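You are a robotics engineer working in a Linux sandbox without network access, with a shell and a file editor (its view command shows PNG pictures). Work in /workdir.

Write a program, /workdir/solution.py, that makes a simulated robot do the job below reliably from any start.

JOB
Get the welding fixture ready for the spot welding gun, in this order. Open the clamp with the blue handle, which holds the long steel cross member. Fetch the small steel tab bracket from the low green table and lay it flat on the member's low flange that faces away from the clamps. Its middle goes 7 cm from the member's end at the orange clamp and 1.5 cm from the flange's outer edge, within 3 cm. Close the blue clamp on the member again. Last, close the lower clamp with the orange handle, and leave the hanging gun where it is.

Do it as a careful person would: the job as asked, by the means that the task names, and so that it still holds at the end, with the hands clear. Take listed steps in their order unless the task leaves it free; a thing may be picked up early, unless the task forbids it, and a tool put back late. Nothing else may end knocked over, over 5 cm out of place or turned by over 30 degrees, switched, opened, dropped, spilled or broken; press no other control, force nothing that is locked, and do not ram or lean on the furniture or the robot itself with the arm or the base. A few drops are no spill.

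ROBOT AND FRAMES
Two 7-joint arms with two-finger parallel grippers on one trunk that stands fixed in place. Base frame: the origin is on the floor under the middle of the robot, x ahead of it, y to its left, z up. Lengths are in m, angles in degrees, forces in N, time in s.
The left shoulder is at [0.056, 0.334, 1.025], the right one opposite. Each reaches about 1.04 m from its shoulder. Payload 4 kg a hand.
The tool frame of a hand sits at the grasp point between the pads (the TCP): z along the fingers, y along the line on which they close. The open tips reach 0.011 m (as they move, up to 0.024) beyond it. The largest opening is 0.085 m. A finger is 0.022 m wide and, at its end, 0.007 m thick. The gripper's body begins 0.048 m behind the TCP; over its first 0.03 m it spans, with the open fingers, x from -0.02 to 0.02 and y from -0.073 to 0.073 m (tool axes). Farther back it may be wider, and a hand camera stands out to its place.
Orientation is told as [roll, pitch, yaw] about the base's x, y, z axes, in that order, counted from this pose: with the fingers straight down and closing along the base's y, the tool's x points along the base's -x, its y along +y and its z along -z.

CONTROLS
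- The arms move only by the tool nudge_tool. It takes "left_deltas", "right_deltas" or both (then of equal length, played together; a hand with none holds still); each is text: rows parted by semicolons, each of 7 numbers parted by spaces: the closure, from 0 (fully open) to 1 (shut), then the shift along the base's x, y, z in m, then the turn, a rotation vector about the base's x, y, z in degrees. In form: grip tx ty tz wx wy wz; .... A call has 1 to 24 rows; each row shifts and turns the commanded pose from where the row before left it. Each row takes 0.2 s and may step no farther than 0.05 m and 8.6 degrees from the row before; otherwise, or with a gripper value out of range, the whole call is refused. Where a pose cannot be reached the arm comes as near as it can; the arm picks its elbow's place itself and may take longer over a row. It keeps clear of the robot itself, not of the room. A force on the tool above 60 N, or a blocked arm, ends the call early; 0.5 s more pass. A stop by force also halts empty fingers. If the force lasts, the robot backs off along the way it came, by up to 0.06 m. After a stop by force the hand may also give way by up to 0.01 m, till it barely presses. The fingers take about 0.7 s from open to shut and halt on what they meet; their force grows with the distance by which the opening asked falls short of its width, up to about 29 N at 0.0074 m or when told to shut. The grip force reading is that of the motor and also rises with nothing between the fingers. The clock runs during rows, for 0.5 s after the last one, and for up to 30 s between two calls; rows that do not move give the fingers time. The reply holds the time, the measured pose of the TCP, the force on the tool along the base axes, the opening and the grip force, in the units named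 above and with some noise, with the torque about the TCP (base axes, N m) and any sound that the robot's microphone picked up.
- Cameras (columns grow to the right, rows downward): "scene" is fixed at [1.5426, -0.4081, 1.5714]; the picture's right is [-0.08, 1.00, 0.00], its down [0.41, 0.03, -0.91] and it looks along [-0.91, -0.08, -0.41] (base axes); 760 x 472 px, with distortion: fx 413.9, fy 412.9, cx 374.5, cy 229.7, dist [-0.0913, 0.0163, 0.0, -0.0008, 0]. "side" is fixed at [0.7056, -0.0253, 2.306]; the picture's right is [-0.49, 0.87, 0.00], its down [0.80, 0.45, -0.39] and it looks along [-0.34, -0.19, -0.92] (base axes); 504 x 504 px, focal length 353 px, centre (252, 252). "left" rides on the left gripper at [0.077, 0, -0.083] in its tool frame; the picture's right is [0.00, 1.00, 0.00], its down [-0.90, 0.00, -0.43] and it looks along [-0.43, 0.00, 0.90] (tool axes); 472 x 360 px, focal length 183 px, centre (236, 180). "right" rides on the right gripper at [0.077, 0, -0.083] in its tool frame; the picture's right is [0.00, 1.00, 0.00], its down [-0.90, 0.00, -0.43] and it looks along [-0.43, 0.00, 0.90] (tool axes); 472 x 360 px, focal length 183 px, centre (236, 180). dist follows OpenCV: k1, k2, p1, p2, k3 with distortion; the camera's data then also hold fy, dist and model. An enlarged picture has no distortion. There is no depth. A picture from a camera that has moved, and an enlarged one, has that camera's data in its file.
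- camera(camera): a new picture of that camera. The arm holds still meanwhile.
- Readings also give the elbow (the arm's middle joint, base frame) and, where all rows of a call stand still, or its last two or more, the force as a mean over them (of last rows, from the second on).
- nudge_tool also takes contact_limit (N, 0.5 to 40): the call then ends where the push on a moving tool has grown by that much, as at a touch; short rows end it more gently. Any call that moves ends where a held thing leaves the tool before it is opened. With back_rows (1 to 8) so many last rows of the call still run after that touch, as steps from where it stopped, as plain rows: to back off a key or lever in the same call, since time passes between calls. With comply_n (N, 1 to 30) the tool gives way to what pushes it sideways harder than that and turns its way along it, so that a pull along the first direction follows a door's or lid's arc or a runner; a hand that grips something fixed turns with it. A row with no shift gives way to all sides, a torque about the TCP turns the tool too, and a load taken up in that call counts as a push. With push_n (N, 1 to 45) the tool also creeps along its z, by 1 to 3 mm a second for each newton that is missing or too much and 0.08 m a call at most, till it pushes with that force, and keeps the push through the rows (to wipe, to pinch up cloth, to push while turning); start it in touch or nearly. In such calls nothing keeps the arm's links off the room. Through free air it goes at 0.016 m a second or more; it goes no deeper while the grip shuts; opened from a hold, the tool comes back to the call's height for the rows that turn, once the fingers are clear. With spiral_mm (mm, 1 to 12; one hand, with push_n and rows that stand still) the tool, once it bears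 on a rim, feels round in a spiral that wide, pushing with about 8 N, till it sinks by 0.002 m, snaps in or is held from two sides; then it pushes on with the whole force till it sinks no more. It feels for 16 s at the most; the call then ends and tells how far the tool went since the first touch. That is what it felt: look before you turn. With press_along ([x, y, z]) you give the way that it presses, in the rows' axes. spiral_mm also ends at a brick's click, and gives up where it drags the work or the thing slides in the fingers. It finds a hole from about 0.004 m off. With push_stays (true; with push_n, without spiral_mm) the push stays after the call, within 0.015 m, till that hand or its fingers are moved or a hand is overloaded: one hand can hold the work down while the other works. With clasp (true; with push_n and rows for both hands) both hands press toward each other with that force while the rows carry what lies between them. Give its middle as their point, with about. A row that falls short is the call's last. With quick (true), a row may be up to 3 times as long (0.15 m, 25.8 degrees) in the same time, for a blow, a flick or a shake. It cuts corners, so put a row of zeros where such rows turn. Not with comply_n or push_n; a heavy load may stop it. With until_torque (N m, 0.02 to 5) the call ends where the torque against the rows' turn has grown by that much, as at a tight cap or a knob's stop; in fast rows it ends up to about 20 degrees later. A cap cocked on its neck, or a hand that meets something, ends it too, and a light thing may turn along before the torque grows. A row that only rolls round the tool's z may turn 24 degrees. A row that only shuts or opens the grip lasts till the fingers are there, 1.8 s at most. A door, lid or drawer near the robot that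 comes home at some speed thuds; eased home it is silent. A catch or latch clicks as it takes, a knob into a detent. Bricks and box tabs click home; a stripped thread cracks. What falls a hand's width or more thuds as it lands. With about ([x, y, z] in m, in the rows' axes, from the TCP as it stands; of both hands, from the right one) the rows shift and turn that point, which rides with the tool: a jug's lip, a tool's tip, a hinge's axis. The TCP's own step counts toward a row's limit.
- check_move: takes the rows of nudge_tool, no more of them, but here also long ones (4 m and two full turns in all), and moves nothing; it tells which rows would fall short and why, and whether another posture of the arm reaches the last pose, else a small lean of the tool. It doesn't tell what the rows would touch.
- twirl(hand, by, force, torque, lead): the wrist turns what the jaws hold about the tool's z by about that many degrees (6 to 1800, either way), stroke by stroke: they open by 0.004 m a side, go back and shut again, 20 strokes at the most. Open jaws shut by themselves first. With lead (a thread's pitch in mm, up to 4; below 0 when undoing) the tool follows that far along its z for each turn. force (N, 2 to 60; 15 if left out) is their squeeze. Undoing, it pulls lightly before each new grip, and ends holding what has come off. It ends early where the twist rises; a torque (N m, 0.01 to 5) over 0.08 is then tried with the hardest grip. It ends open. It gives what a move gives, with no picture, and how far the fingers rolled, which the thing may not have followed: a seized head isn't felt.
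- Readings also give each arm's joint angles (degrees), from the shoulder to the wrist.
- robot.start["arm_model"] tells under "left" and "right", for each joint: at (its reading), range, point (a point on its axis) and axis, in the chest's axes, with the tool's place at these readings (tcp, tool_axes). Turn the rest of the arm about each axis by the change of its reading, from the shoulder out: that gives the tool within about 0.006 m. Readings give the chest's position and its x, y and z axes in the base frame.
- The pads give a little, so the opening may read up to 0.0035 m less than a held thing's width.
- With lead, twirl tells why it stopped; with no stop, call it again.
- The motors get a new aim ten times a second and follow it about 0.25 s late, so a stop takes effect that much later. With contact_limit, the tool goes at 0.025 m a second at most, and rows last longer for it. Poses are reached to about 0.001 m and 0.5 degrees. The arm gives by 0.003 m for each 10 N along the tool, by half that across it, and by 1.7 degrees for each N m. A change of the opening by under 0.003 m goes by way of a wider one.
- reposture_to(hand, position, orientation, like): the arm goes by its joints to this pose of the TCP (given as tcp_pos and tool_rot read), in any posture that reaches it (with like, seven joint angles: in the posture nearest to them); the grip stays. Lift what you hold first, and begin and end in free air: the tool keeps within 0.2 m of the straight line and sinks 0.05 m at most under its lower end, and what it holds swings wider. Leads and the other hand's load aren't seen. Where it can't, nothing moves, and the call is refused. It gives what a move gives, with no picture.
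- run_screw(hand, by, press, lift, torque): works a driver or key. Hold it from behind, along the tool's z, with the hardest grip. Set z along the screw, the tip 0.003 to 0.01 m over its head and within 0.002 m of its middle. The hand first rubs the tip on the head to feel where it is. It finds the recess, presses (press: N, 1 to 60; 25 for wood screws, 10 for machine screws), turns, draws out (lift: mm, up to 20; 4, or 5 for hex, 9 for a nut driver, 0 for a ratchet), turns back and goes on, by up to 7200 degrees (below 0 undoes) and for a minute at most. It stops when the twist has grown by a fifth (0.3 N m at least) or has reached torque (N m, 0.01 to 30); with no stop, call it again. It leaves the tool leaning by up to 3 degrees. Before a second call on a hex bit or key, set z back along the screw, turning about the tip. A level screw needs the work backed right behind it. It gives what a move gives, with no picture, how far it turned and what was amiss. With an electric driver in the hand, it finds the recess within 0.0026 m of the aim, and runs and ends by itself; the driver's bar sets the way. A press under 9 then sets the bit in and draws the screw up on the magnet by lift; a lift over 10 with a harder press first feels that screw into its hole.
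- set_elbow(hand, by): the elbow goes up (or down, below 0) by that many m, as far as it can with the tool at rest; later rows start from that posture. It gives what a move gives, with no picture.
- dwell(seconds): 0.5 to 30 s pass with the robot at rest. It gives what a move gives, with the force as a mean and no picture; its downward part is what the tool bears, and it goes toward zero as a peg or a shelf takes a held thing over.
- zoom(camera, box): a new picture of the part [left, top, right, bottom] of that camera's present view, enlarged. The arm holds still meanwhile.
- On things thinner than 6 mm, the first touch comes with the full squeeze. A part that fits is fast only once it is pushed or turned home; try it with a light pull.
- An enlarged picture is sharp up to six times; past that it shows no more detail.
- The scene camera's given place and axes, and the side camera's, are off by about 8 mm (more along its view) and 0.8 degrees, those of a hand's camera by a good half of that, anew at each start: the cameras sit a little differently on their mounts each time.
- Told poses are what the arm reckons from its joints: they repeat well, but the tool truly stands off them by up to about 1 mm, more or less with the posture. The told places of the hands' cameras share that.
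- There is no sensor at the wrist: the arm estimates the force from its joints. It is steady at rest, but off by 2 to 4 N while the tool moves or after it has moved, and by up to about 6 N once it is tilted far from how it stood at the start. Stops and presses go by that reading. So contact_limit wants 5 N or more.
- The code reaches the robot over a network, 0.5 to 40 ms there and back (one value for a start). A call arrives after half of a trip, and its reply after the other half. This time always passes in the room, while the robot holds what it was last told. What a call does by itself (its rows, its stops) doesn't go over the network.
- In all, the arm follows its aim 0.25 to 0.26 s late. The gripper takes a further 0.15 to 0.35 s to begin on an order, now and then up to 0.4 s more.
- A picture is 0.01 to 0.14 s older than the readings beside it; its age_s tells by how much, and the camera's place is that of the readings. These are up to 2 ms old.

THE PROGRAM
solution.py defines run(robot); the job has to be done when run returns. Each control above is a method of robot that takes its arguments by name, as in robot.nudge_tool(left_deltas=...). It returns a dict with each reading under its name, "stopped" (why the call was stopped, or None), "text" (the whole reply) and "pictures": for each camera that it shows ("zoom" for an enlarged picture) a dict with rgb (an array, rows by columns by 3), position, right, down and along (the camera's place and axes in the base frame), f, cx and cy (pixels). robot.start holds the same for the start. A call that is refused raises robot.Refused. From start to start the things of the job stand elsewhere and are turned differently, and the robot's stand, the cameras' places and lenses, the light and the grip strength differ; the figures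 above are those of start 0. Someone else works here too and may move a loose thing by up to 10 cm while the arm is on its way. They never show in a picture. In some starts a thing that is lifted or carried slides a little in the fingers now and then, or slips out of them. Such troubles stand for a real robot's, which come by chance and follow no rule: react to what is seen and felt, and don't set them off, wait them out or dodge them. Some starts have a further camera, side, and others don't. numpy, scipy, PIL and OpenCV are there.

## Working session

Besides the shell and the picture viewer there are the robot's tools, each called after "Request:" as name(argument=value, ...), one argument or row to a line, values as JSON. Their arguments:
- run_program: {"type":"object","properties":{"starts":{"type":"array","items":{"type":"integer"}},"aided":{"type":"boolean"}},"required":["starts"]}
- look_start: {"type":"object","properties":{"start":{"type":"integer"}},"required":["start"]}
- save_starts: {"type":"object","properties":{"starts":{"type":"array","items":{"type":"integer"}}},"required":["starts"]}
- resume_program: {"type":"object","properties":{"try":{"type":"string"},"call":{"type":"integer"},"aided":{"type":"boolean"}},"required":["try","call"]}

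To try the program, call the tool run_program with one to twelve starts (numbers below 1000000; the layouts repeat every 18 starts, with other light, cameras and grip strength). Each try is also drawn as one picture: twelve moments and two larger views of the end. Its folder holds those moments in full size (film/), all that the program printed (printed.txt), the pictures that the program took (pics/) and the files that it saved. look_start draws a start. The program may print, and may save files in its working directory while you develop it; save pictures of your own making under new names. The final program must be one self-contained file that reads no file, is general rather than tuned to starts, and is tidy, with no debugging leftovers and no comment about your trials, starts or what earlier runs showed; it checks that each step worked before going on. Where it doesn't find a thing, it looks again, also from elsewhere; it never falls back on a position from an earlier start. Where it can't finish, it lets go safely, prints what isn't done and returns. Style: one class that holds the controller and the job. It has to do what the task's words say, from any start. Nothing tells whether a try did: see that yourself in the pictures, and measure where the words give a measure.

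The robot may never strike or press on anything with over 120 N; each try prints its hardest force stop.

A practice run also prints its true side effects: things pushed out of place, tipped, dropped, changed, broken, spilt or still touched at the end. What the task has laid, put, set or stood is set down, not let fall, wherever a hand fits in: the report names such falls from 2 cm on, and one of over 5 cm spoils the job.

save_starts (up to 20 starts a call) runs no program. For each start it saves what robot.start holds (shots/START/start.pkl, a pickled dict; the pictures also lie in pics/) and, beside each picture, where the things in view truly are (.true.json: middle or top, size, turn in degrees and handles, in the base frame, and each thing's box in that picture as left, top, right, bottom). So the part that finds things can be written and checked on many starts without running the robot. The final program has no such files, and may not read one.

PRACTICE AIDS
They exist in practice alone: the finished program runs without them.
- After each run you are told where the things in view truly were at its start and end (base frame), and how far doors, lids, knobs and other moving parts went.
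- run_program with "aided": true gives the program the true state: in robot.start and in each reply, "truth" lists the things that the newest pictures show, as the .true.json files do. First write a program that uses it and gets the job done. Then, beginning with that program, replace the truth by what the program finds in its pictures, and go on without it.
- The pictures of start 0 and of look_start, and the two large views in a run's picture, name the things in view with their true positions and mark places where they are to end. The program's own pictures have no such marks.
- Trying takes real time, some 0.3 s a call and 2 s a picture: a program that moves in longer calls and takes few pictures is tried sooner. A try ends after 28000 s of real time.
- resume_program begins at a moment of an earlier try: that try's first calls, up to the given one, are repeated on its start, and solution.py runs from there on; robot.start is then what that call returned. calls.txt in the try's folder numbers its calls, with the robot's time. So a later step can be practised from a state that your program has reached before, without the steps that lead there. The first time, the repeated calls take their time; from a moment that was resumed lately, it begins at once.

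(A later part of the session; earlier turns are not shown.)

```bash
cd /workdir; cat > /tmp/a.py <<'E'
import pickle,json,glob
for i in range(18):
    s=pickle.load(open(f'shots/{i}/start.pkl','rb'))
    print(i,list(s['pictures']),s['right_tcp_pos'],s['left_tcp_pos'],s['chest position'],s['pictures']['scene']['position'],s['pictures']['scene']['along'])
    seen={}
    for f in glob.glob(f'shots/{i}/pics/*.true.json'):
        d=json.load(open(f))
        for t in (d if isinstance(d,list) else d.get('things',d)):
            seen[t['name']]=t
    for n,t in sorted(seen.items()):
        if 'roller' in n: continue
        print('   ',{k:v for k,v in t.items() if k!='box'})
E
python3 /tmp/a.py
```

```text
0 ['scene', 'right', 'left', 'side'] [0.1739, -0.6547, 1.1295] [0.2783, 0.5601, 0.9832] [0.0002, 0.0001, 1.0248] [ 1.5426 -0.4081  1.5714] [-0.9099 -0.0754 -0.4079]
    {'name': 'blue clamp arm', 'centre': [0.539, -0.75, 1.185], 'moves': 'turns', 'axis': [0.0, -1.0, 0.0], 'pivot': [0.45, -0.75, 1.19], 'now': -0.2, 'shut_open': [-3.0, 91.0]}
    {'name': 'blue clamp handle', 'centre': [0.451, -0.75, 1.278], 'handles': [[0.45, -0.75, 1.321]], 'moves': 'turns', 'axis': [0.0, -1.0, 0.0], 'pivot': [0.45, -0.75, 1.19], 'now': -0.0, 'shut_open': [0.0, 88.0]}
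    {'name': 'orange clamp arm', 'centre': [0.463, -0.488, 0.936], 'moves': 'turns', 'axis': [-1.0, 0.0, 0.0], 'pivot': [0.463, -0.485, 0.876], 'now': 88.0, 'shut_open': [-3.0, 91.0]}
    {'name': 'orange clamp handle', 'centre': [0.463, -0.407, 0.88], 'handles': [[0.463, -0.372, 0.88]], 'moves': 'turns', 'axis': [-1.0, 0.0, 0.0], 'pivot': [0.463, -0.485, 0.876], 'now': 88.0, 'shut_open': [0.0, 88.0]}
    {'name': 'steel cross member', 'centre': [0.58, -0.71, 1.084], 'size': [0.32, 0.15, 0.038], 'yaw': 90.0, 'tilt': 0, 'foot_top_z': [1.065, 1.102]}
    {'name': 'steel tab bracket', 'centre': [0.664, -0.513, 0.591], 'size': [0.07, 0.032, 0.022], 'yaw': 90.0, 'tilt': 0, 'foot_top_z': [0.58, 0.602]}
    {'name': "weld spot on the fixture's member", 'top': [0.638, -0.622, 1.068], 'size': [0.08, 0.038], 'yaw': 90.0}
1 ['scene', 'right', 'left', 'side'] [0.1738, -0.6563, 1.1294] [0.2786, 0.5598, 0.4499] [-0.0001, 0.0001, 1.0246] [ 1.7656 -0.1042  1.2056] [-0.9705 -0.1975 -0.1383]
    {'name': 'blue clamp arm', 'centre': [0.539, -0.65, 1.185], 'moves': 'turns', 'axis': [0.0, -1.0, 0.0], 'pivot': [0.45, -0.65, 1.19], 'now': -0.2, 'shut_open': [-3.0, 91.0]}
    {'name': 'blue clamp handle', 'centre': [0.451, -0.65, 1.278], 'handles': [[0.45, -0.65, 1.321]], 'moves': 'turns', 'axis': [0.0, -1.0, 0.0], 'pivot': [0.45, -0.65, 1.19], 'now': -0.0, 'shut_open': [0.0, 88.0]}
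    {'name': 'orange clamp arm', 'centre': [0.463, -0.388, 0.936], 'moves': 'turns', 'axis': [-1.0, 0.0, 0.0], 'pivot': [0.463, -0.385, 0.876], 'now': 88.0, 'shut_open': [-3.0, 91.0]}
    {'name': 'orange clamp handle', 'centre': [0.463, -0.307, 0.88], 'handles': [[0.463, -0.272, 0.88]], 'moves': 'turns', 'axis': [-1.0, 0.0, 0.0], 'pivot': [0.463, -0.385, 0.876], 'now': 88.0, 'shut_open': [0.0, 88.0]}
    {'name': 'steel cross member', 'centre': [0.58, -0.61, 1.084], 'size': [0.32, 0.15, 0.038], 'yaw': 90.0, 'tilt': 0, 'foot_top_z': [1.065, 1.102]}
    {'name': 'steel tab bracket', 'centre': [0.787, -0.459, 0.591], 'size': [0.07, 0.032, 0.022], 'yaw': 90.0, 'tilt': 0, 'foot_top_z': [0.58, 0.602]}
    {'name': "weld spot on the fixture's member", 'top': [0.638, -0.522, 1.068], 'size': [0.08, 0.038], 'yaw': 90.0}
2 ['scene', 'right', 'left', 'side'] [0.1738, -0.6558, 1.1295] [0.2783, 0.5602, 0.4503] [-0.0, 0.0, 1.0248] [2.0546 0.0341 1.5738] [-0.92   -0.2323 -0.3156]
    {'name': 'blue clamp arm', 'centre': [0.539, -0.65, 1.185], 'moves': 'turns', 'axis': [0.0, -1.0, 0.0], 'pivot': [0.45, -0.65, 1.19], 'now': -0.2, 'shut_open': [-3.0, 91.0]}
    {'name': 'blue clamp handle', 'centre': [0.451, -0.65, 1.278], 'handles': [[0.45, -0.65, 1.321]], 'moves': 'turns', 'axis': [0.0, -1.0, 0.0], 'pivot': [0.45, -0.65, 1.19], 'now': -0.0, 'shut_open': [0.0, 88.0]}
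    {'name': 'orange clamp arm', 'centre': [0.463, -0.388, 0.936], 'moves': 'turns', 'axis': [-1.0, 0.0, 0.0], 'pivot': [0.463, -0.385, 0.876], 'now': 88.0, 'shut_open': [-3.0, 91.0]}
    {'name': 'orange clamp handle', 'centre': [0.463, -0.307, 0.88], 'handles': [[0.463, -0.272, 0.88]], 'moves': 'turns', 'axis': [-1.0, 0.0, 0.0], 'pivot': [0.463, -0.385, 0.876], 'now': 88.0, 'shut_open': [0.0, 88.0]}
    {'name': 'steel cross member', 'centre': [0.58, -0.61, 1.084], 'size': [0.32, 0.15, 0.038], 'yaw': 90.0, 'tilt': 0, 'foot_top_z': [1.065, 1.102]}
    {'name': 'steel tab bracket', 'centre': [0.826, -0.454, 0.591], 'size': [0.07, 0.032, 0.022], 'yaw': 90.0, 'tilt': 0, 'foot_top_z': [0.58, 0.602]}
    {'name': "weld spot on the fixture's member", 'top': [0.638, -0.522, 1.068], 'size': [0.08, 0.038], 'yaw': 90.0}
3 ['scene', 'right', 'left', 'side'] [0.3735, -0.3353, 1.1292] [0.3739, 0.3353, 1.1293] [-0.0001, 0.0, 1.0248] [0.6969 1.176  1.5043] [-0.2367 -0.8645 -0.4434]
    {'name': 'blue clamp arm', 'centre': [0.699, 0.204, 1.185], 'moves': 'turns', 'axis': [0.71, -0.71, 0.0], 'pivot': [0.636, 0.141, 1.19], 'now': -0.2, 'shut_open': [-3.0, 91.0]}
    {'name': 'blue clamp handle', 'centre': [0.637, 0.142, 1.278], 'handles': [[0.636, 0.141, 1.321]], 'moves': 'turns', 'axis': [0.71, -0.71, 0.0], 'pivot': [0.636, 0.141, 1.19], 'now': -0.0, 'shut_open': [0.0, 88.0]}
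    {'name': 'orange clamp arm', 'centre': [0.46, 0.336, 0.936], 'moves': 'turns', 'axis': [-0.71, -0.71, 0.0], 'pivot': [0.458, 0.338, 0.876], 'now': 88.0, 'shut_open': [-3.0, 91.0]}
    {'name': 'orange clamp handle', 'centre': [0.403, 0.393, 0.88], 'handles': [[0.378, 0.418, 0.88]], 'moves': 'turns', 'axis': [-0.71, -0.71, 0.0], 'pivot': [0.458, 0.338, 0.876], 'now': 88.0, 'shut_open': [0.0, 88.0]}
    {'name': 'steel cross member', 'centre': [0.7, 0.262, 1.084], 'size': [0.32, 0.15, 0.038], 'yaw': 135.0, 'tilt': 0, 'foot_top_z': [1.065, 1.102]}
    {'name': 'steel tab bracket', 'centre': [0.742, 0.534, 0.591], 'size': [0.07, 0.032, 0.022], 'yaw': 135.0, 'tilt': 0, 'foot_top_z': [0.58, 0.602]}
    {'name': "weld spot on the fixture's member", 'top': [0.679, 0.365, 1.068], 'size': [0.08, 0.038], 'yaw': 135.0}
4 ['scene', 'right', 'left', 'side'] [0.374, -0.3353, 1.1291] [0.2776, 0.5606, 1.1292] [-0.0001, 0.0, 1.0248] [1.8667 0.569  1.5568] [-0.7682 -0.573  -0.2855]
    {'name': 'blue clamp arm', 'centre': [0.589, -0.6, 1.185], 'moves': 'turns', 'axis': [0.0, -1.0, 0.0], 'pivot': [0.5, -0.6, 1.19], 'now': -0.2, 'shut_open': [-3.0, 91.0]}
    {'name': 'blue clamp handle', 'centre': [0.501, -0.6, 1.278], 'handles': [[0.5, -0.6, 1.321]], 'moves': 'turns', 'axis': [0.0, -1.0, 0.0], 'pivot': [0.5, -0.6, 1.19], 'now': -0.0, 'shut_open': [0.0, 88.0]}
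    {'name': 'orange clamp arm', 'centre': [0.513, -0.338, 0.936], 'moves': 'turns', 'axis': [-1.0, 0.0, 0.0], 'pivot': [0.513, -0.335, 0.876], 'now': 88.0, 'shut_open': [-3.0, 91.0]}
    {'name': 'orange clamp handle', 'centre': [0.513, -0.257, 0.88], 'handles': [[0.513, -0.222, 0.88]], 'moves': 'turns', 'axis': [-1.0, 0.0, 0.0], 'pivot': [0.513, -0.335, 0.876], 'now': 88.0, 'shut_open': [0.0, 88.0]}
    {'name': 'steel cross member', 'centre': [0.63, -0.56, 1.084], 'size': [0.32, 0.15, 0.038], 'yaw': 90.0, 'tilt': 0, 'foot_top_z': [1.065, 1.102]}
    {'name': 'steel tab bracket', 'centre': [0.796, -0.408, 0.591], 'size': [0.07, 0.032, 0.022], 'yaw': 90.0, 'tilt': 0, 'foot_top_z': [0.58, 0.602]}
    {'name': "weld spot on the fixture's member", 'top': [0.688, -0.472, 1.068], 'size': [0.08, 0.038], 'yaw': 90.0}
5 ['scene', 'right', 'left', 'side'] [0.1742, -0.6552, 1.1292] [0.2785, 0.5603, 0.9833] [0.0002, 0.0001, 1.0246] [ 1.5707 -0.405   1.4909] [-0.9355 -0.0748 -0.3452]
    {'name': 'blue clamp arm', 'centre': [0.539, -0.75, 1.185], 'moves': 'turns', 'axis': [0.0, -1.0, 0.0], 'pivot': [0.45, -0.75, 1.19], 'now': -0.2, 'shut_open': [-3.0, 91.0]}
    {'name': 'blue clamp handle', 'centre': [0.451, -0.75, 1.278], 'handles': [[0.45, -0.75, 1.321]], 'moves': 'turns', 'axis': [0.0, -1.0, 0.0], 'pivot': [0.45, -0.75, 1.19], 'now': -0.0, 'shut_open': [0.0, 88.0]}
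    {'name': 'orange clamp arm', 'centre': [0.463, -0.488, 0.936], 'moves': 'turns', 'axis': [-1.0, 0.0, 0.0], 'pivot': [0.463, -0.485, 0.876], 'now': 88.0, 'shut_open': [-3.0, 91.0]}
    {'name': 'orange clamp handle', 'centre': [0.463, -0.407, 0.88], 'handles': [[0.463, -0.372, 0.88]], 'moves': 'turns', 'axis': [-1.0, 0.0, 0.0], 'pivot': [0.463, -0.485, 0.876], 'now': 88.0, 'shut_open': [0.0, 88.0]}
    {'name': 'steel cross member', 'centre': [0.58, -0.71, 1.084], 'size': [0.32, 0.15, 0.038], 'yaw': 90.0, 'tilt': 0, 'foot_top_z': [1.065, 1.102]}
    {'name': 'steel tab bracket', 'centre': [0.654, -0.505, 0.591], 'size': [0.07, 0.032, 0.022], 'yaw': 90.0, 'tilt': 0, 'foot_top_z': [0.58, 0.602]}
    {'name': "weld spot on the fixture's member", 'top': [0.638, -0.622, 1.068], 'size': [0.08, 0.038], 'yaw': 90.0}
6 ['scene', 'right', 'left', 'side'] [0.1738, -0.6558, 1.1293] [0.2785, 0.5603, 0.4504] [0.0, -0.0, 1.0248] [ 1.6305 -0.3757  1.2987] [-0.9794 -0.0213 -0.2008]
    {'name': 'blue clamp arm', 'centre': [0.539, -0.65, 1.185], 'moves': 'turns', 'axis': [0.0, -1.0, 0.0], 'pivot': [0.45, -0.65, 1.19], 'now': -0.2, 'shut_open': [-3.0, 91.0]}
    {'name': 'blue clamp handle', 'centre': [0.451, -0.65, 1.278], 'handles': [[0.45, -0.65, 1.321]], 'moves': 'turns', 'axis': [0.0, -1.0, 0.0], 'pivot': [0.45, -0.65, 1.19], 'now': -0.0, 'shut_open': [0.0, 88.0]}
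    {'name': 'orange clamp arm', 'centre': [0.463, -0.388, 0.936], 'moves': 'turns', 'axis': [-1.0, 0.0, 0.0], 'pivot': [0.463, -0.385, 0.876], 'now': 88.0, 'shut_open': [-3.0, 91.0]}
    {'name': 'orange clamp handle', 'centre': [0.463, -0.307, 0.88], 'handles': [[0.463, -0.272, 0.88]], 'moves': 'turns', 'axis': [-1.0, 0.0, 0.0], 'pivot': [0.463, -0.385, 0.876], 'now': 88.0, 'shut_open': [0.0, 88.0]}
    {'name': 'steel cross member', 'centre': [0.58, -0.61, 1.084], 'size': [0.32, 0.15, 0.038], 'yaw': 90.0, 'tilt': 0, 'foot_top_z': [1.065, 1.102]}
    {'name': 'steel tab bracket', 'centre': [0.664, -0.439, 0.591], 'size': [0.07, 0.032, 0.022], 'yaw': 90.0, 'tilt': 0, 'foot_top_z': [0.58, 0.602]}
    {'name': "weld spot on the fixture's member", 'top': [0.638, -0.522, 1.068], 'size': [0.08, 0.038], 'yaw': 90.0}
7 ['scene', 'right', 'left', 'side'] [0.3741, -0.3353, 1.1289] [0.3741, 0.3357, 1.1293] [0.0, 0.0, 1.0248] [1.2018 2.3063 1.4097] [-0.3479 -0.9232 -0.1633]
    {'name': 'blue clamp arm', 'centre': [0.699, 0.204, 1.185], 'moves': 'turns', 'axis': [0.71, -0.71, 0.0], 'pivot': [0.636, 0.141, 1.19], 'now': -0.2, 'shut_open': [-3.0, 91.0]}
    {'name': 'blue clamp handle', 'centre': [0.637, 0.142, 1.278], 'handles': [[0.636, 0.141, 1.321]], 'moves': 'turns', 'axis': [0.71, -0.71, 0.0], 'pivot': [0.636, 0.141, 1.19], 'now': -0.0, 'shut_open': [0.0, 88.0]}
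    {'name': 'orange clamp arm', 'centre': [0.46, 0.336, 0.936], 'moves': 'turns', 'axis': [-0.71, -0.71, 0.0], 'pivot': [0.458, 0.338, 0.876], 'now': 88.0, 'shut_open': [-3.0, 91.0]}
    {'name': 'orange clamp handle', 'centre': [0.403, 0.393, 0.88], 'handles': [[0.378, 0.418, 0.88]], 'moves': 'turns', 'axis': [-0.71, -0.71, 0.0], 'pivot': [0.458, 0.338, 0.876], 'now': 88.0, 'shut_open': [0.0, 88.0]}
    {'name': 'steel cross member', 'centre': [0.7, 0.262, 1.084], 'size': [0.32, 0.15, 0.038], 'yaw': 135.0, 'tilt': 0, 'foot_top_z': [1.065, 1.102]}
    {'name': 'steel tab bracket', 'centre': [0.642, 0.477, 0.591], 'size': [0.07, 0.032, 0.022], 'yaw': 135.0, 'tilt': 0, 'foot_top_z': [0.58, 0.602]}
    {'name': "weld spot on the fixture's member", 'top': [0.679, 0.365, 1.068], 'size': [0.08, 0.038], 'yaw': 135.0}
8 ['scene', 'right', 'left', 'side'] [0.1735, -0.6548, 1.1293] [0.2782, 0.5604, 0.9832] [0.0, 0.0, 1.0248] [ 1.6106 -0.4573  1.4228] [-0.9507 -0.0332 -0.3084]
    {'name': 'blue clamp arm', 'centre': [0.539, -0.75, 1.185], 'moves': 'turns', 'axis': [0.0, -1.0, 0.0], 'pivot': [0.45, -0.75, 1.19], 'now': -0.2, 'shut_open': [-3.0, 91.0]}
    {'name': 'blue clamp handle', 'centre': [0.451, -0.75, 1.278], 'handles': [[0.45, -0.75, 1.321]], 'moves': 'turns', 'axis': [0.0, -1.0, 0.0], 'pivot': [0.45, -0.75, 1.19], 'now': -0.0, 'shut_open': [0.0, 88.0]}
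    {'name': 'orange clamp arm', 'centre': [0.463, -0.488, 0.936], 'moves': 'turns', 'axis': [-1.0, 0.0, 0.0], 'pivot': [0.463, -0.485, 0.876], 'now': 88.0, 'shut_open': [-3.0, 91.0]}
    {'name': 'orange clamp handle', 'centre': [0.463, -0.407, 0.88], 'handles': [[0.463, -0.372, 0.88]], 'moves': 'turns', 'axis': [-1.0, 0.0, 0.0], 'pivot': [0.463, -0.485, 0.876], 'now': 88.0, 'shut_open': [0.0, 88.0]}
    {'name': 'steel cross member', 'centre': [0.58, -0.71, 1.084], 'size': [0.32, 0.15, 0.038], 'yaw': 90.0, 'tilt': 0, 'foot_top_z': [1.065, 1.102]}
    {'name': 'steel tab bracket', 'centre': [0.721, -0.55, 0.591], 'size': [0.07, 0.032, 0.022], 'yaw': 90.0, 'tilt': 0, 'foot_top_z': [0.58, 0.602]}
    {'name': "weld spot on the fixture's member", 'top': [0.638, -0.622, 1.068], 'size': [0.08, 0.038], 'yaw': 90.0}
9 ['scene', 'right', 'left', 'side'] [0.3738, -0.3351, 1.1294] [0.1637, 0.6555, 1.1302] [-0.0, 0.0001, 1.0247] [0.0437 1.3888 1.4166] [ 0.2468 -0.8927 -0.377 ]
    {'name': 'blue clamp arm', 'centre': [0.5, 0.689, 1.185], 'moves': 'turns', 'axis': [1.0, 0.0, 0.0], 'pivot': [0.5, 0.6, 1.19], 'now': -0.2, 'shut_open': [-3.0, 91.0]}
    {'name': 'blue clamp handle', 'centre': [0.5, 0.601, 1.278], 'handles': [[0.5, 0.6, 1.321]], 'moves': 'turns', 'axis': [1.0, 0.0, 0.0], 'pivot': [0.5, 0.6, 1.19], 'now': -0.0, 'shut_open': [0.0, 88.0]}
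    {'name': 'orange clamp arm', 'centre': [0.238, 0.613, 0.936], 'moves': 'turns', 'axis': [0.0, -1.0, 0.0], 'pivot': [0.235, 0.613, 0.876], 'now': 88.0, 'shut_open': [-3.0, 91.0]}
    {'name': 'orange clamp handle', 'centre': [0.157, 0.613, 0.88], 'handles': [[0.122, 0.613, 0.88]], 'moves': 'turns', 'axis': [0.0, -1.0, 0.0], 'pivot': [0.235, 0.613, 0.876], 'now': 88.0, 'shut_open': [0.0, 88.0]}
    {'name': 'steel cross member', 'centre': [0.46, 0.73, 1.084], 'size': [0.32, 0.15, 0.038], 'yaw': 180.0, 'tilt': 0, 'foot_top_z': [1.065, 1.102]}
    {'name': 'steel tab bracket', 'centre': [0.291, 0.827, 0.591], 'size': [0.07, 0.032, 0.022], 'yaw': -180.0, 'tilt': 0, 'foot_top_z': [0.58, 0.602]}
    {'name': "weld spot on the fixture's member", 'top': [0.372, 0.788, 1.068], 'size': [0.08, 0.038], 'yaw': -180.0}
10 ['scene', 'right', 'left', 'side'] [0.1737, -0.6559, 1.1294] [0.2781, 0.5605, 0.4493] [0.0002, 0.0002, 1.0249] [ 1.6309 -0.0036  1.4403] [-0.9171 -0.2808 -0.2831]
    {'name': 'blue clamp arm', 'centre': [0.539, -0.65, 1.185], 'moves': 'turns', 'axis': [0.0, -1.0, 0.0], 'pivot': [0.45, -0.65, 1.19], 'now': -0.2, 'shut_open': [-3.0, 91.0]}
    {'name': 'blue clamp handle', 'centre': [0.451, -0.65, 1.278], 'handles': [[0.45, -0.65, 1.321]], 'moves': 'turns', 'axis': [0.0, -1.0, 0.0], 'pivot': [0.45, -0.65, 1.19], 'now': -0.0, 'shut_open': [0.0, 88.0]}
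    {'name': 'orange clamp arm', 'centre': [0.463, -0.388, 0.936], 'moves': 'turns', 'axis': [-1.0, 0.0, 0.0], 'pivot': [0.463, -0.385, 0.876], 'now': 88.0, 'shut_open': [-3.0, 91.0]}
    {'name': 'orange clamp handle', 'centre': [0.463, -0.307, 0.88], 'handles': [[0.463, -0.272, 0.88]], 'moves': 'turns', 'axis': [-1.0, 0.0, 0.0], 'pivot': [0.463, -0.385, 0.876], 'now': 88.0, 'shut_open': [0.0, 88.0]}
    {'name': 'steel cross member', 'centre': [0.58, -0.61, 1.084], 'size': [0.32, 0.15, 0.038], 'yaw': 90.0, 'tilt': 0, 'foot_top_z': [1.065, 1.102]}
    {'name': 'steel tab bracket', 'centre': [0.662, -0.451, 0.591], 'size': [0.07, 0.032, 0.022], 'yaw': 90.0, 'tilt': 0, 'foot_top_z': [0.58, 0.602]}
    {'name': "weld spot on the fixture's member", 'top': [0.638, -0.522, 1.068], 'size': [0.08, 0.038], 'yaw': 90.0}
11 ['scene', 'right', 'left', 'side'] [0.3736, -0.3352, 1.1295] [0.2783, 0.5605, 0.4504] [-0.0001, -0.0, 1.025] [ 1.6652 -0.3685  1.364 ] [-0.9649 -0.0283 -0.2612]
    {'name': 'blue clamp arm', 'centre': [0.539, -0.65, 1.185], 'moves': 'turns', 'axis': [0.0, -1.0, 0.0], 'pivot': [0.45, -0.65, 1.19], 'now': -0.2, 'shut_open': [-3.0, 91.0]}
    {'name': 'blue clamp handle', 'centre': [0.451, -0.65, 1.278], 'handles': [[0.45, -0.65, 1.321]], 'moves': 'turns', 'axis': [0.0, -1.0, 0.0], 'pivot': [0.45, -0.65, 1.19], 'now': -0.0, 'shut_open': [0.0, 88.0]}
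    {'name': 'orange clamp arm', 'centre': [0.463, -0.388, 0.936], 'moves': 'turns', 'axis': [-1.0, 0.0, 0.0], 'pivot': [0.463, -0.385, 0.876], 'now': 88.0, 'shut_open': [-3.0, 91.0]}
    {'name': 'orange clamp handle', 'centre': [0.463, -0.307, 0.88], 'handles': [[0.463, -0.272, 0.88]], 'moves': 'turns', 'axis': [-1.0, 0.0, 0.0], 'pivot': [0.463, -0.385, 0.876], 'now': 88.0, 'shut_open': [0.0, 88.0]}
    {'name': 'steel cross member', 'centre': [0.58, -0.61, 1.084], 'size': [0.32, 0.15, 0.038], 'yaw': 90.0, 'tilt': 0, 'foot_top_z': [1.065, 1.102]}
    {'name': 'steel tab bracket', 'centre': [0.742, -0.439, 0.591], 'size': [0.07, 0.032, 0.022], 'yaw': 90.0, 'tilt': 0, 'foot_top_z': [0.58, 0.602]}
    {'name': "weld spot on the fixture's member", 'top': [0.638, -0.522, 1.068], 'size': [0.08, 0.038], 'yaw': 90.0}
12 ['scene', 'right', 'left', 'side'] [0.3736, -0.3354, 1.1292] [0.3739, 0.3353, 1.1291] [-0.0002, -0.0002, 1.0248] [1.0108 1.3941 1.4436] [-0.4284 -0.8519 -0.3011]
    {'name': 'blue clamp arm', 'centre': [0.699, 0.204, 1.185], 'moves': 'turns', 'axis': [0.71, -0.71, 0.0], 'pivot': [0.636, 0.141, 1.19], 'now': -0.2, 'shut_open': [-3.0, 91.0]}
    {'name': 'blue clamp handle', 'centre': [0.637, 0.142, 1.278], 'handles': [[0.636, 0.141, 1.321]], 'moves': 'turns', 'axis': [0.71, -0.71, 0.0], 'pivot': [0.636, 0.141, 1.19], 'now': -0.0, 'shut_open': [0.0, 88.0]}
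    {'name': 'orange clamp arm', 'centre': [0.46, 0.336, 0.936], 'moves': 'turns', 'axis': [-0.71, -0.71, 0.0], 'pivot': [0.458, 0.338, 0.876], 'now': 88.0, 'shut_open': [-3.0, 91.0]}
    {'name': 'orange clamp handle', 'centre': [0.403, 0.393, 0.88], 'handles': [[0.378, 0.418, 0.88]], 'moves': 'turns', 'axis': [-0.71, -0.71, 0.0], 'pivot': [0.458, 0.338, 0.876], 'now': 88.0, 'shut_open': [0.0, 88.0]}
    {'name': 'steel cross member', 'centre': [0.7, 0.262, 1.084], 'size': [0.32, 0.15, 0.038], 'yaw': 135.0, 'tilt': 0, 'foot_top_z': [1.065, 1.102]}
    {'name': 'steel tab bracket', 'centre': [0.661, 0.47, 0.591], 'size': [0.07, 0.032, 0.022], 'yaw': 135.0, 'tilt': 0, 'foot_top_z': [0.58, 0.602]}
    {'name': "weld spot on the fixture's member", 'top': [0.679, 0.365, 1.068], 'size': [0.08, 0.038], 'yaw': 135.0}
13 ['scene', 'right', 'left', 'side'] [0.3734, -0.3358, 1.129] [0.3738, 0.3353, 1.1291] [-0.0001, -0.0001, 1.0247] [0.8518 1.443  1.5804] [-0.3031 -0.8682 -0.3929]
    {'name': 'blue clamp arm', 'centre': [0.699, 0.204, 1.185], 'moves': 'turns', 'axis': [0.71, -0.71, 0.0], 'pivot': [0.636, 0.141, 1.19], 'now': -0.2, 'shut_open': [-3.0, 91.0]}
    {'name': 'blue clamp handle', 'centre': [0.637, 0.142, 1.278], 'handles': [[0.636, 0.141, 1.321]], 'moves': 'turns', 'axis': [0.71, -0.71, 0.0], 'pivot': [0.636, 0.141, 1.19], 'now': -0.0, 'shut_open': [0.0, 88.0]}
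    {'name': 'orange clamp arm', 'centre': [0.46, 0.336, 0.936], 'moves': 'turns', 'axis': [-0.71, -0.71, 0.0], 'pivot': [0.458, 0.338, 0.876], 'now': 88.0, 'shut_open': [-3.0, 91.0]}
    {'name': 'orange clamp handle', 'centre': [0.403, 0.393, 0.88], 'handles': [[0.378, 0.418, 0.88]], 'moves': 'turns', 'axis': [-0.71, -0.71, 0.0], 'pivot': [0.458, 0.338, 0.876], 'now': 88.0, 'shut_open': [0.0, 88.0]}
    {'name': 'steel cross member', 'centre': [0.7, 0.262, 1.084], 'size': [0.32, 0.15, 0.038], 'yaw': 135.0, 'tilt': 0, 'foot_top_z': [1.065, 1.102]}
    {'name': 'steel tab bracket', 'centre': [0.701, 0.489, 0.591], 'size': [0.07, 0.032, 0.022], 'yaw': 135.0, 'tilt': 0, 'foot_top_z': [0.58, 0.602]}
    {'name': "weld spot on the fixture's member", 'top': [0.679, 0.365, 1.068], 'size': [0.08, 0.038], 'yaw': 135.0}
14 ['scene', 'right', 'left', 'side'] [0.1739, -0.655, 1.1293] [0.2779, 0.5603, 0.983] [-0.0001, 0.0001, 1.025] [ 1.9427 -0.2862  1.5948] [-0.9382  0.0606 -0.3406]
    {'name': 'blue clamp arm', 'centre': [0.539, -0.75, 1.185], 'moves': 'turns', 'axis': [0.0, -1.0, 0.0], 'pivot': [0.45, -0.75, 1.19], 'now': -0.2, 'shut_open': [-3.0, 91.0]}
    {'name': 'blue clamp handle', 'centre': [0.451, -0.75, 1.278], 'handles': [[0.45, -0.75, 1.321]], 'moves': 'turns', 'axis': [0.0, -1.0, 0.0], 'pivot': [0.45, -0.75, 1.19], 'now': -0.0, 'shut_open': [0.0, 88.0]}
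    {'name': 'orange clamp arm', 'centre': [0.463, -0.488, 0.936], 'moves': 'turns', 'axis': [-1.0, 0.0, 0.0], 'pivot': [0.463, -0.485, 0.876], 'now': 88.0, 'shut_open': [-3.0, 91.0]}
    {'name': 'orange clamp handle', 'centre': [0.463, -0.407, 0.88], 'handles': [[0.463, -0.372, 0.88]], 'moves': 'turns', 'axis': [-1.0, 0.0, 0.0], 'pivot': [0.463, -0.485, 0.876], 'now': 88.0, 'shut_open': [0.0, 88.0]}
    {'name': 'steel cross member', 'centre': [0.58, -0.71, 1.084], 'size': [0.32, 0.15, 0.038], 'yaw': 90.0, 'tilt': 0, 'foot_top_z': [1.065, 1.102]}
    {'name': 'steel tab bracket', 'centre': [0.673, -0.539, 0.591], 'size': [0.07, 0.032, 0.022], 'yaw': 90.0, 'tilt': 0, 'foot_top_z': [0.58, 0.602]}
    {'name': "weld spot on the fixture's member", 'top': [0.638, -0.622, 1.068], 'size': [0.08, 0.038], 'yaw': 90.0}
15 ['scene', 'right', 'left', 'side'] [0.1738, -0.6545, 1.1291] [0.2781, 0.5595, 0.9827] [0.0001, 0.0001, 1.0247] [1.9251 0.3509 1.6775] [-0.8944 -0.2588 -0.3648]
    {'name': 'blue clamp arm', 'centre': [0.539, -0.75, 1.185], 'moves': 'turns', 'axis': [0.0, -1.0, 0.0], 'pivot': [0.45, -0.75, 1.19], 'now': -0.2, 'shut_open': [-3.0, 91.0]}
    {'name': 'blue clamp handle', 'centre': [0.451, -0.75, 1.278], 'handles': [[0.45, -0.75, 1.321]], 'moves': 'turns', 'axis': [0.0, -1.0, 0.0], 'pivot': [0.45, -0.75, 1.19], 'now': -0.0, 'shut_open': [0.0, 88.0]}
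    {'name': 'orange clamp arm', 'centre': [0.463, -0.488, 0.936], 'moves': 'turns', 'axis': [-1.0, 0.0, 0.0], 'pivot': [0.463, -0.485, 0.876], 'now': 88.0, 'shut_open': [-3.0, 91.0]}
    {'name': 'orange clamp handle', 'centre': [0.463, -0.407, 0.88], 'handles': [[0.463, -0.372, 0.88]], 'moves': 'turns', 'axis': [-1.0, 0.0, 0.0], 'pivot': [0.463, -0.485, 0.876], 'now': 88.0, 'shut_open': [0.0, 88.0]}
    {'name': 'steel cross member', 'centre': [0.58, -0.71, 1.084], 'size': [0.32, 0.15, 0.038], 'yaw': 90.0, 'tilt': 0, 'foot_top_z': [1.065, 1.102]}
    {'name': 'steel tab bracket', 'centre': [0.808, -0.539, 0.591], 'size': [0.07, 0.032, 0.022], 'yaw': 90.0, 'tilt': 0, 'foot_top_z': [0.58, 0.602]}
    {'name': "weld spot on the fixture's member", 'top': [0.638, -0.622, 1.068], 'size': [0.08, 0.038], 'yaw': 90.0}
16 ['scene', 'right', 'left', 'side'] [0.1738, -0.655, 1.1291] [0.2786, 0.5599, 0.9836] [0.0, -0.0001, 1.0247] [ 1.6598 -0.1005  1.4162] [-0.9227 -0.2731 -0.2722]
    {'name': 'blue clamp arm', 'centre': [0.539, -0.75, 1.185], 'moves': 'turns', 'axis': [0.0, -1.0, 0.0], 'pivot': [0.45, -0.75, 1.19], 'now': -0.2, 'shut_open': [-3.0, 91.0]}
    {'name': 'blue clamp handle', 'centre': [0.451, -0.75, 1.278], 'handles': [[0.45, -0.75, 1.321]], 'moves': 'turns', 'axis': [0.0, -1.0, 0.0], 'pivot': [0.45, -0.75, 1.19], 'now': -0.0, 'shut_open': [0.0, 88.0]}
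    {'name': 'orange clamp arm', 'centre': [0.463, -0.488, 0.936], 'moves': 'turns', 'axis': [-1.0, 0.0, 0.0], 'pivot': [0.463, -0.485, 0.876], 'now': 88.0, 'shut_open': [-3.0, 91.0]}
    {'name': 'orange clamp handle', 'centre': [0.463, -0.407, 0.88], 'handles': [[0.463, -0.372, 0.88]], 'moves': 'turns', 'axis': [-1.0, 0.0, 0.0], 'pivot': [0.463, -0.485, 0.876], 'now': 88.0, 'shut_open': [0.0, 88.0]}
    {'name': 'steel cross member', 'centre': [0.58, -0.71, 1.084], 'size': [0.32, 0.15, 0.038], 'yaw': 90.0, 'tilt': 0, 'foot_top_z': [1.065, 1.102]}
    {'name': 'steel tab bracket', 'centre': [0.705, -0.551, 0.591], 'size': [0.07, 0.032, 0.022], 'yaw': 90.0, 'tilt': 0, 'foot_top_z': [0.58, 0.602]}
    {'name': "weld spot on the fixture's member", 'top': [0.638, -0.622, 1.068], 'size': [0.08, 0.038], 'yaw': 90.0}
17 ['scene', 'right', 'left', 'side'] [0.1737, -0.6555, 1.1294] [0.4851, 0.2261, 1.1287] [0.0001, -0.0, 1.0249] [1.5934 0.1895 1.5734] [-0.8958 -0.2371 -0.3758]
    {'name': 'black crate', 'centre': [0.68, 0.456, 1.454], 'size': [0.275, 0.275, 0.208], 'yaw': 68.0, 'tilt': 12, 'foot_top_z': [1.314, 1.593]}
    {'name': 'blue clamp arm', 'centre': [0.539, -0.45, 1.185], 'moves': 'turns', 'axis': [0.0, -1.0, 0.0], 'pivot': [0.45, -0.45, 1.19], 'now': -0.2, 'shut_open': [-3.0, 91.0]}
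    {'name': 'blue clamp handle', 'centre': [0.451, -0.45, 1.278], 'handles': [[0.45, -0.45, 1.321]], 'moves': 'turns', 'axis': [0.0, -1.0, 0.0], 'pivot': [0.45, -0.45, 1.19], 'now': -0.0, 'shut_open': [0.0, 88.0]}
    {'name': 'large blue tote', 'centre': [0.665, 0.517, 0.918], 'size': [0.6, 0.33, 0.192], 'yaw': 82.0, 'tilt': 12, 'foot_top_z': [0.757, 1.078]}
    {'name': 'orange clamp handle', 'centre': [0.463, -0.107, 0.88], 'handles': [[0.463, -0.072, 0.88]], 'moves': 'turns', 'axis': [-1.0, 0.0, 0.0], 'pivot': [0.463, -0.185, 0.876], 'now': 88.0, 'shut_open': [0.0, 88.0]}
    {'name': 'steel tab bracket', 'centre': [0.66, -0.232, 0.591], 'size': [0.07, 0.032, 0.022], 'yaw': 90.0, 'tilt': 0, 'foot_top_z': [0.58, 0.602]}
    {'name': "weld spot on the fixture's member", 'top': [0.638, -0.322, 1.068], 'size': [0.08, 0.038], 'yaw': 90.0}
```

```bash
cd /workdir; mkdir -p dev; cat > dev/mont.py <<'E'
import pickle,numpy as np,cv2
for k in range(3):
    ims=[]
    for i in range(6*k,6*k+6):
        s=pickle.load(open(f'shots/{i}/start.pkl','rb'))
        im=s['pictures']['scene']['rgb'][:,:,::-1].copy()
        print(i,im.shape,s['pictures']['scene']['f'],s['pictures']['side']['position'],s['pictures']['side']['f'],s['pictures']['right']['f'],s['pictures']['right']['rgb'].shape)
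        im=cv2.resize(im,(760,472))
        cv2.putText(im,str(i),(5,25),0,1,(0,255,255),2)
        ims.append(im)
    cv2.imwrite(f'dev/m{k}.png',np.vstack([np.hstack(ims[j:j+2]) for j in (0,2,4)]))
E
python3 dev/mont.py
```

```text
0 (472, 760, 3) 413.9 [ 0.7056 -0.0253  2.306 ] 353.0 182.9 (360, 472, 3)
1 (472, 760, 3) 438.4 [8.5710e-01 1.0000e-03 2.2494e+00] 608.6 182.9 (360, 472, 3)
2 (472, 760, 3) 534.6 [0.9369 0.0586 2.2314] 582.2 182.9 (360, 472, 3)
3 (472, 760, 3) 329.1 [0.2335 0.5202 2.0959] 572.5 182.9 (360, 472, 3)
4 (472, 760, 3) 571.0 [0.6674 0.0132 2.2703] 341.4 182.9 (360, 472, 3)
5 (472, 760, 3) 411.0 [ 0.5865 -0.0347  2.3278] 684.8 182.9 (360, 472, 3)
6 (472, 760, 3) 407.8 [0.2488 0.2653 2.2395] 606.7 182.9 (360, 472, 3)
7 (472, 760, 3) 597.6 [0.518  0.5645 2.0535] 492.3 182.9 (360, 472, 3)
8 (472, 760, 3) 396.7 [ 0.6577 -0.0684  2.323 ] 692.4 182.9 (360, 472, 3)
9 (472, 760, 3) 304.7 [ 0.288  -0.0486  2.2447] 692.4 182.9 (360, 472, 3)
10 (472, 760, 3) 449.4 [ 0.6058 -0.054   2.2784] 692.4 182.9 (360, 472, 3)
11 (472, 760, 3) 404.0 [0.4334 0.1164 2.2873] 619.6 182.9 (360, 472, 3)
12 (472, 760, 3) 430.9 [0.118  0.0051 2.0807] 633.5 182.9 (360, 472, 3)
13 (472, 760, 3) 436.1 [0.465  0.5887 2.0698] 510.3 182.9 (360, 472, 3)
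14 (472, 760, 3) 520.0 [ 0.8325 -0.0528  2.2727] 343.2 182.9 (360, 472, 3)
15 (472, 760, 3) 548.4 [ 0.7581 -0.4066  2.2734] 316.5 182.9 (360, 472, 3)
16 (472, 760, 3) 443.8 [0.6437 0.0255 2.3183] 692.4 182.9 (360, 472, 3)
17 (472, 760, 3) 452.4 [ 0.6739 -0.1406  2.0302] 506.8 182.9 (360, 472, 3)
```

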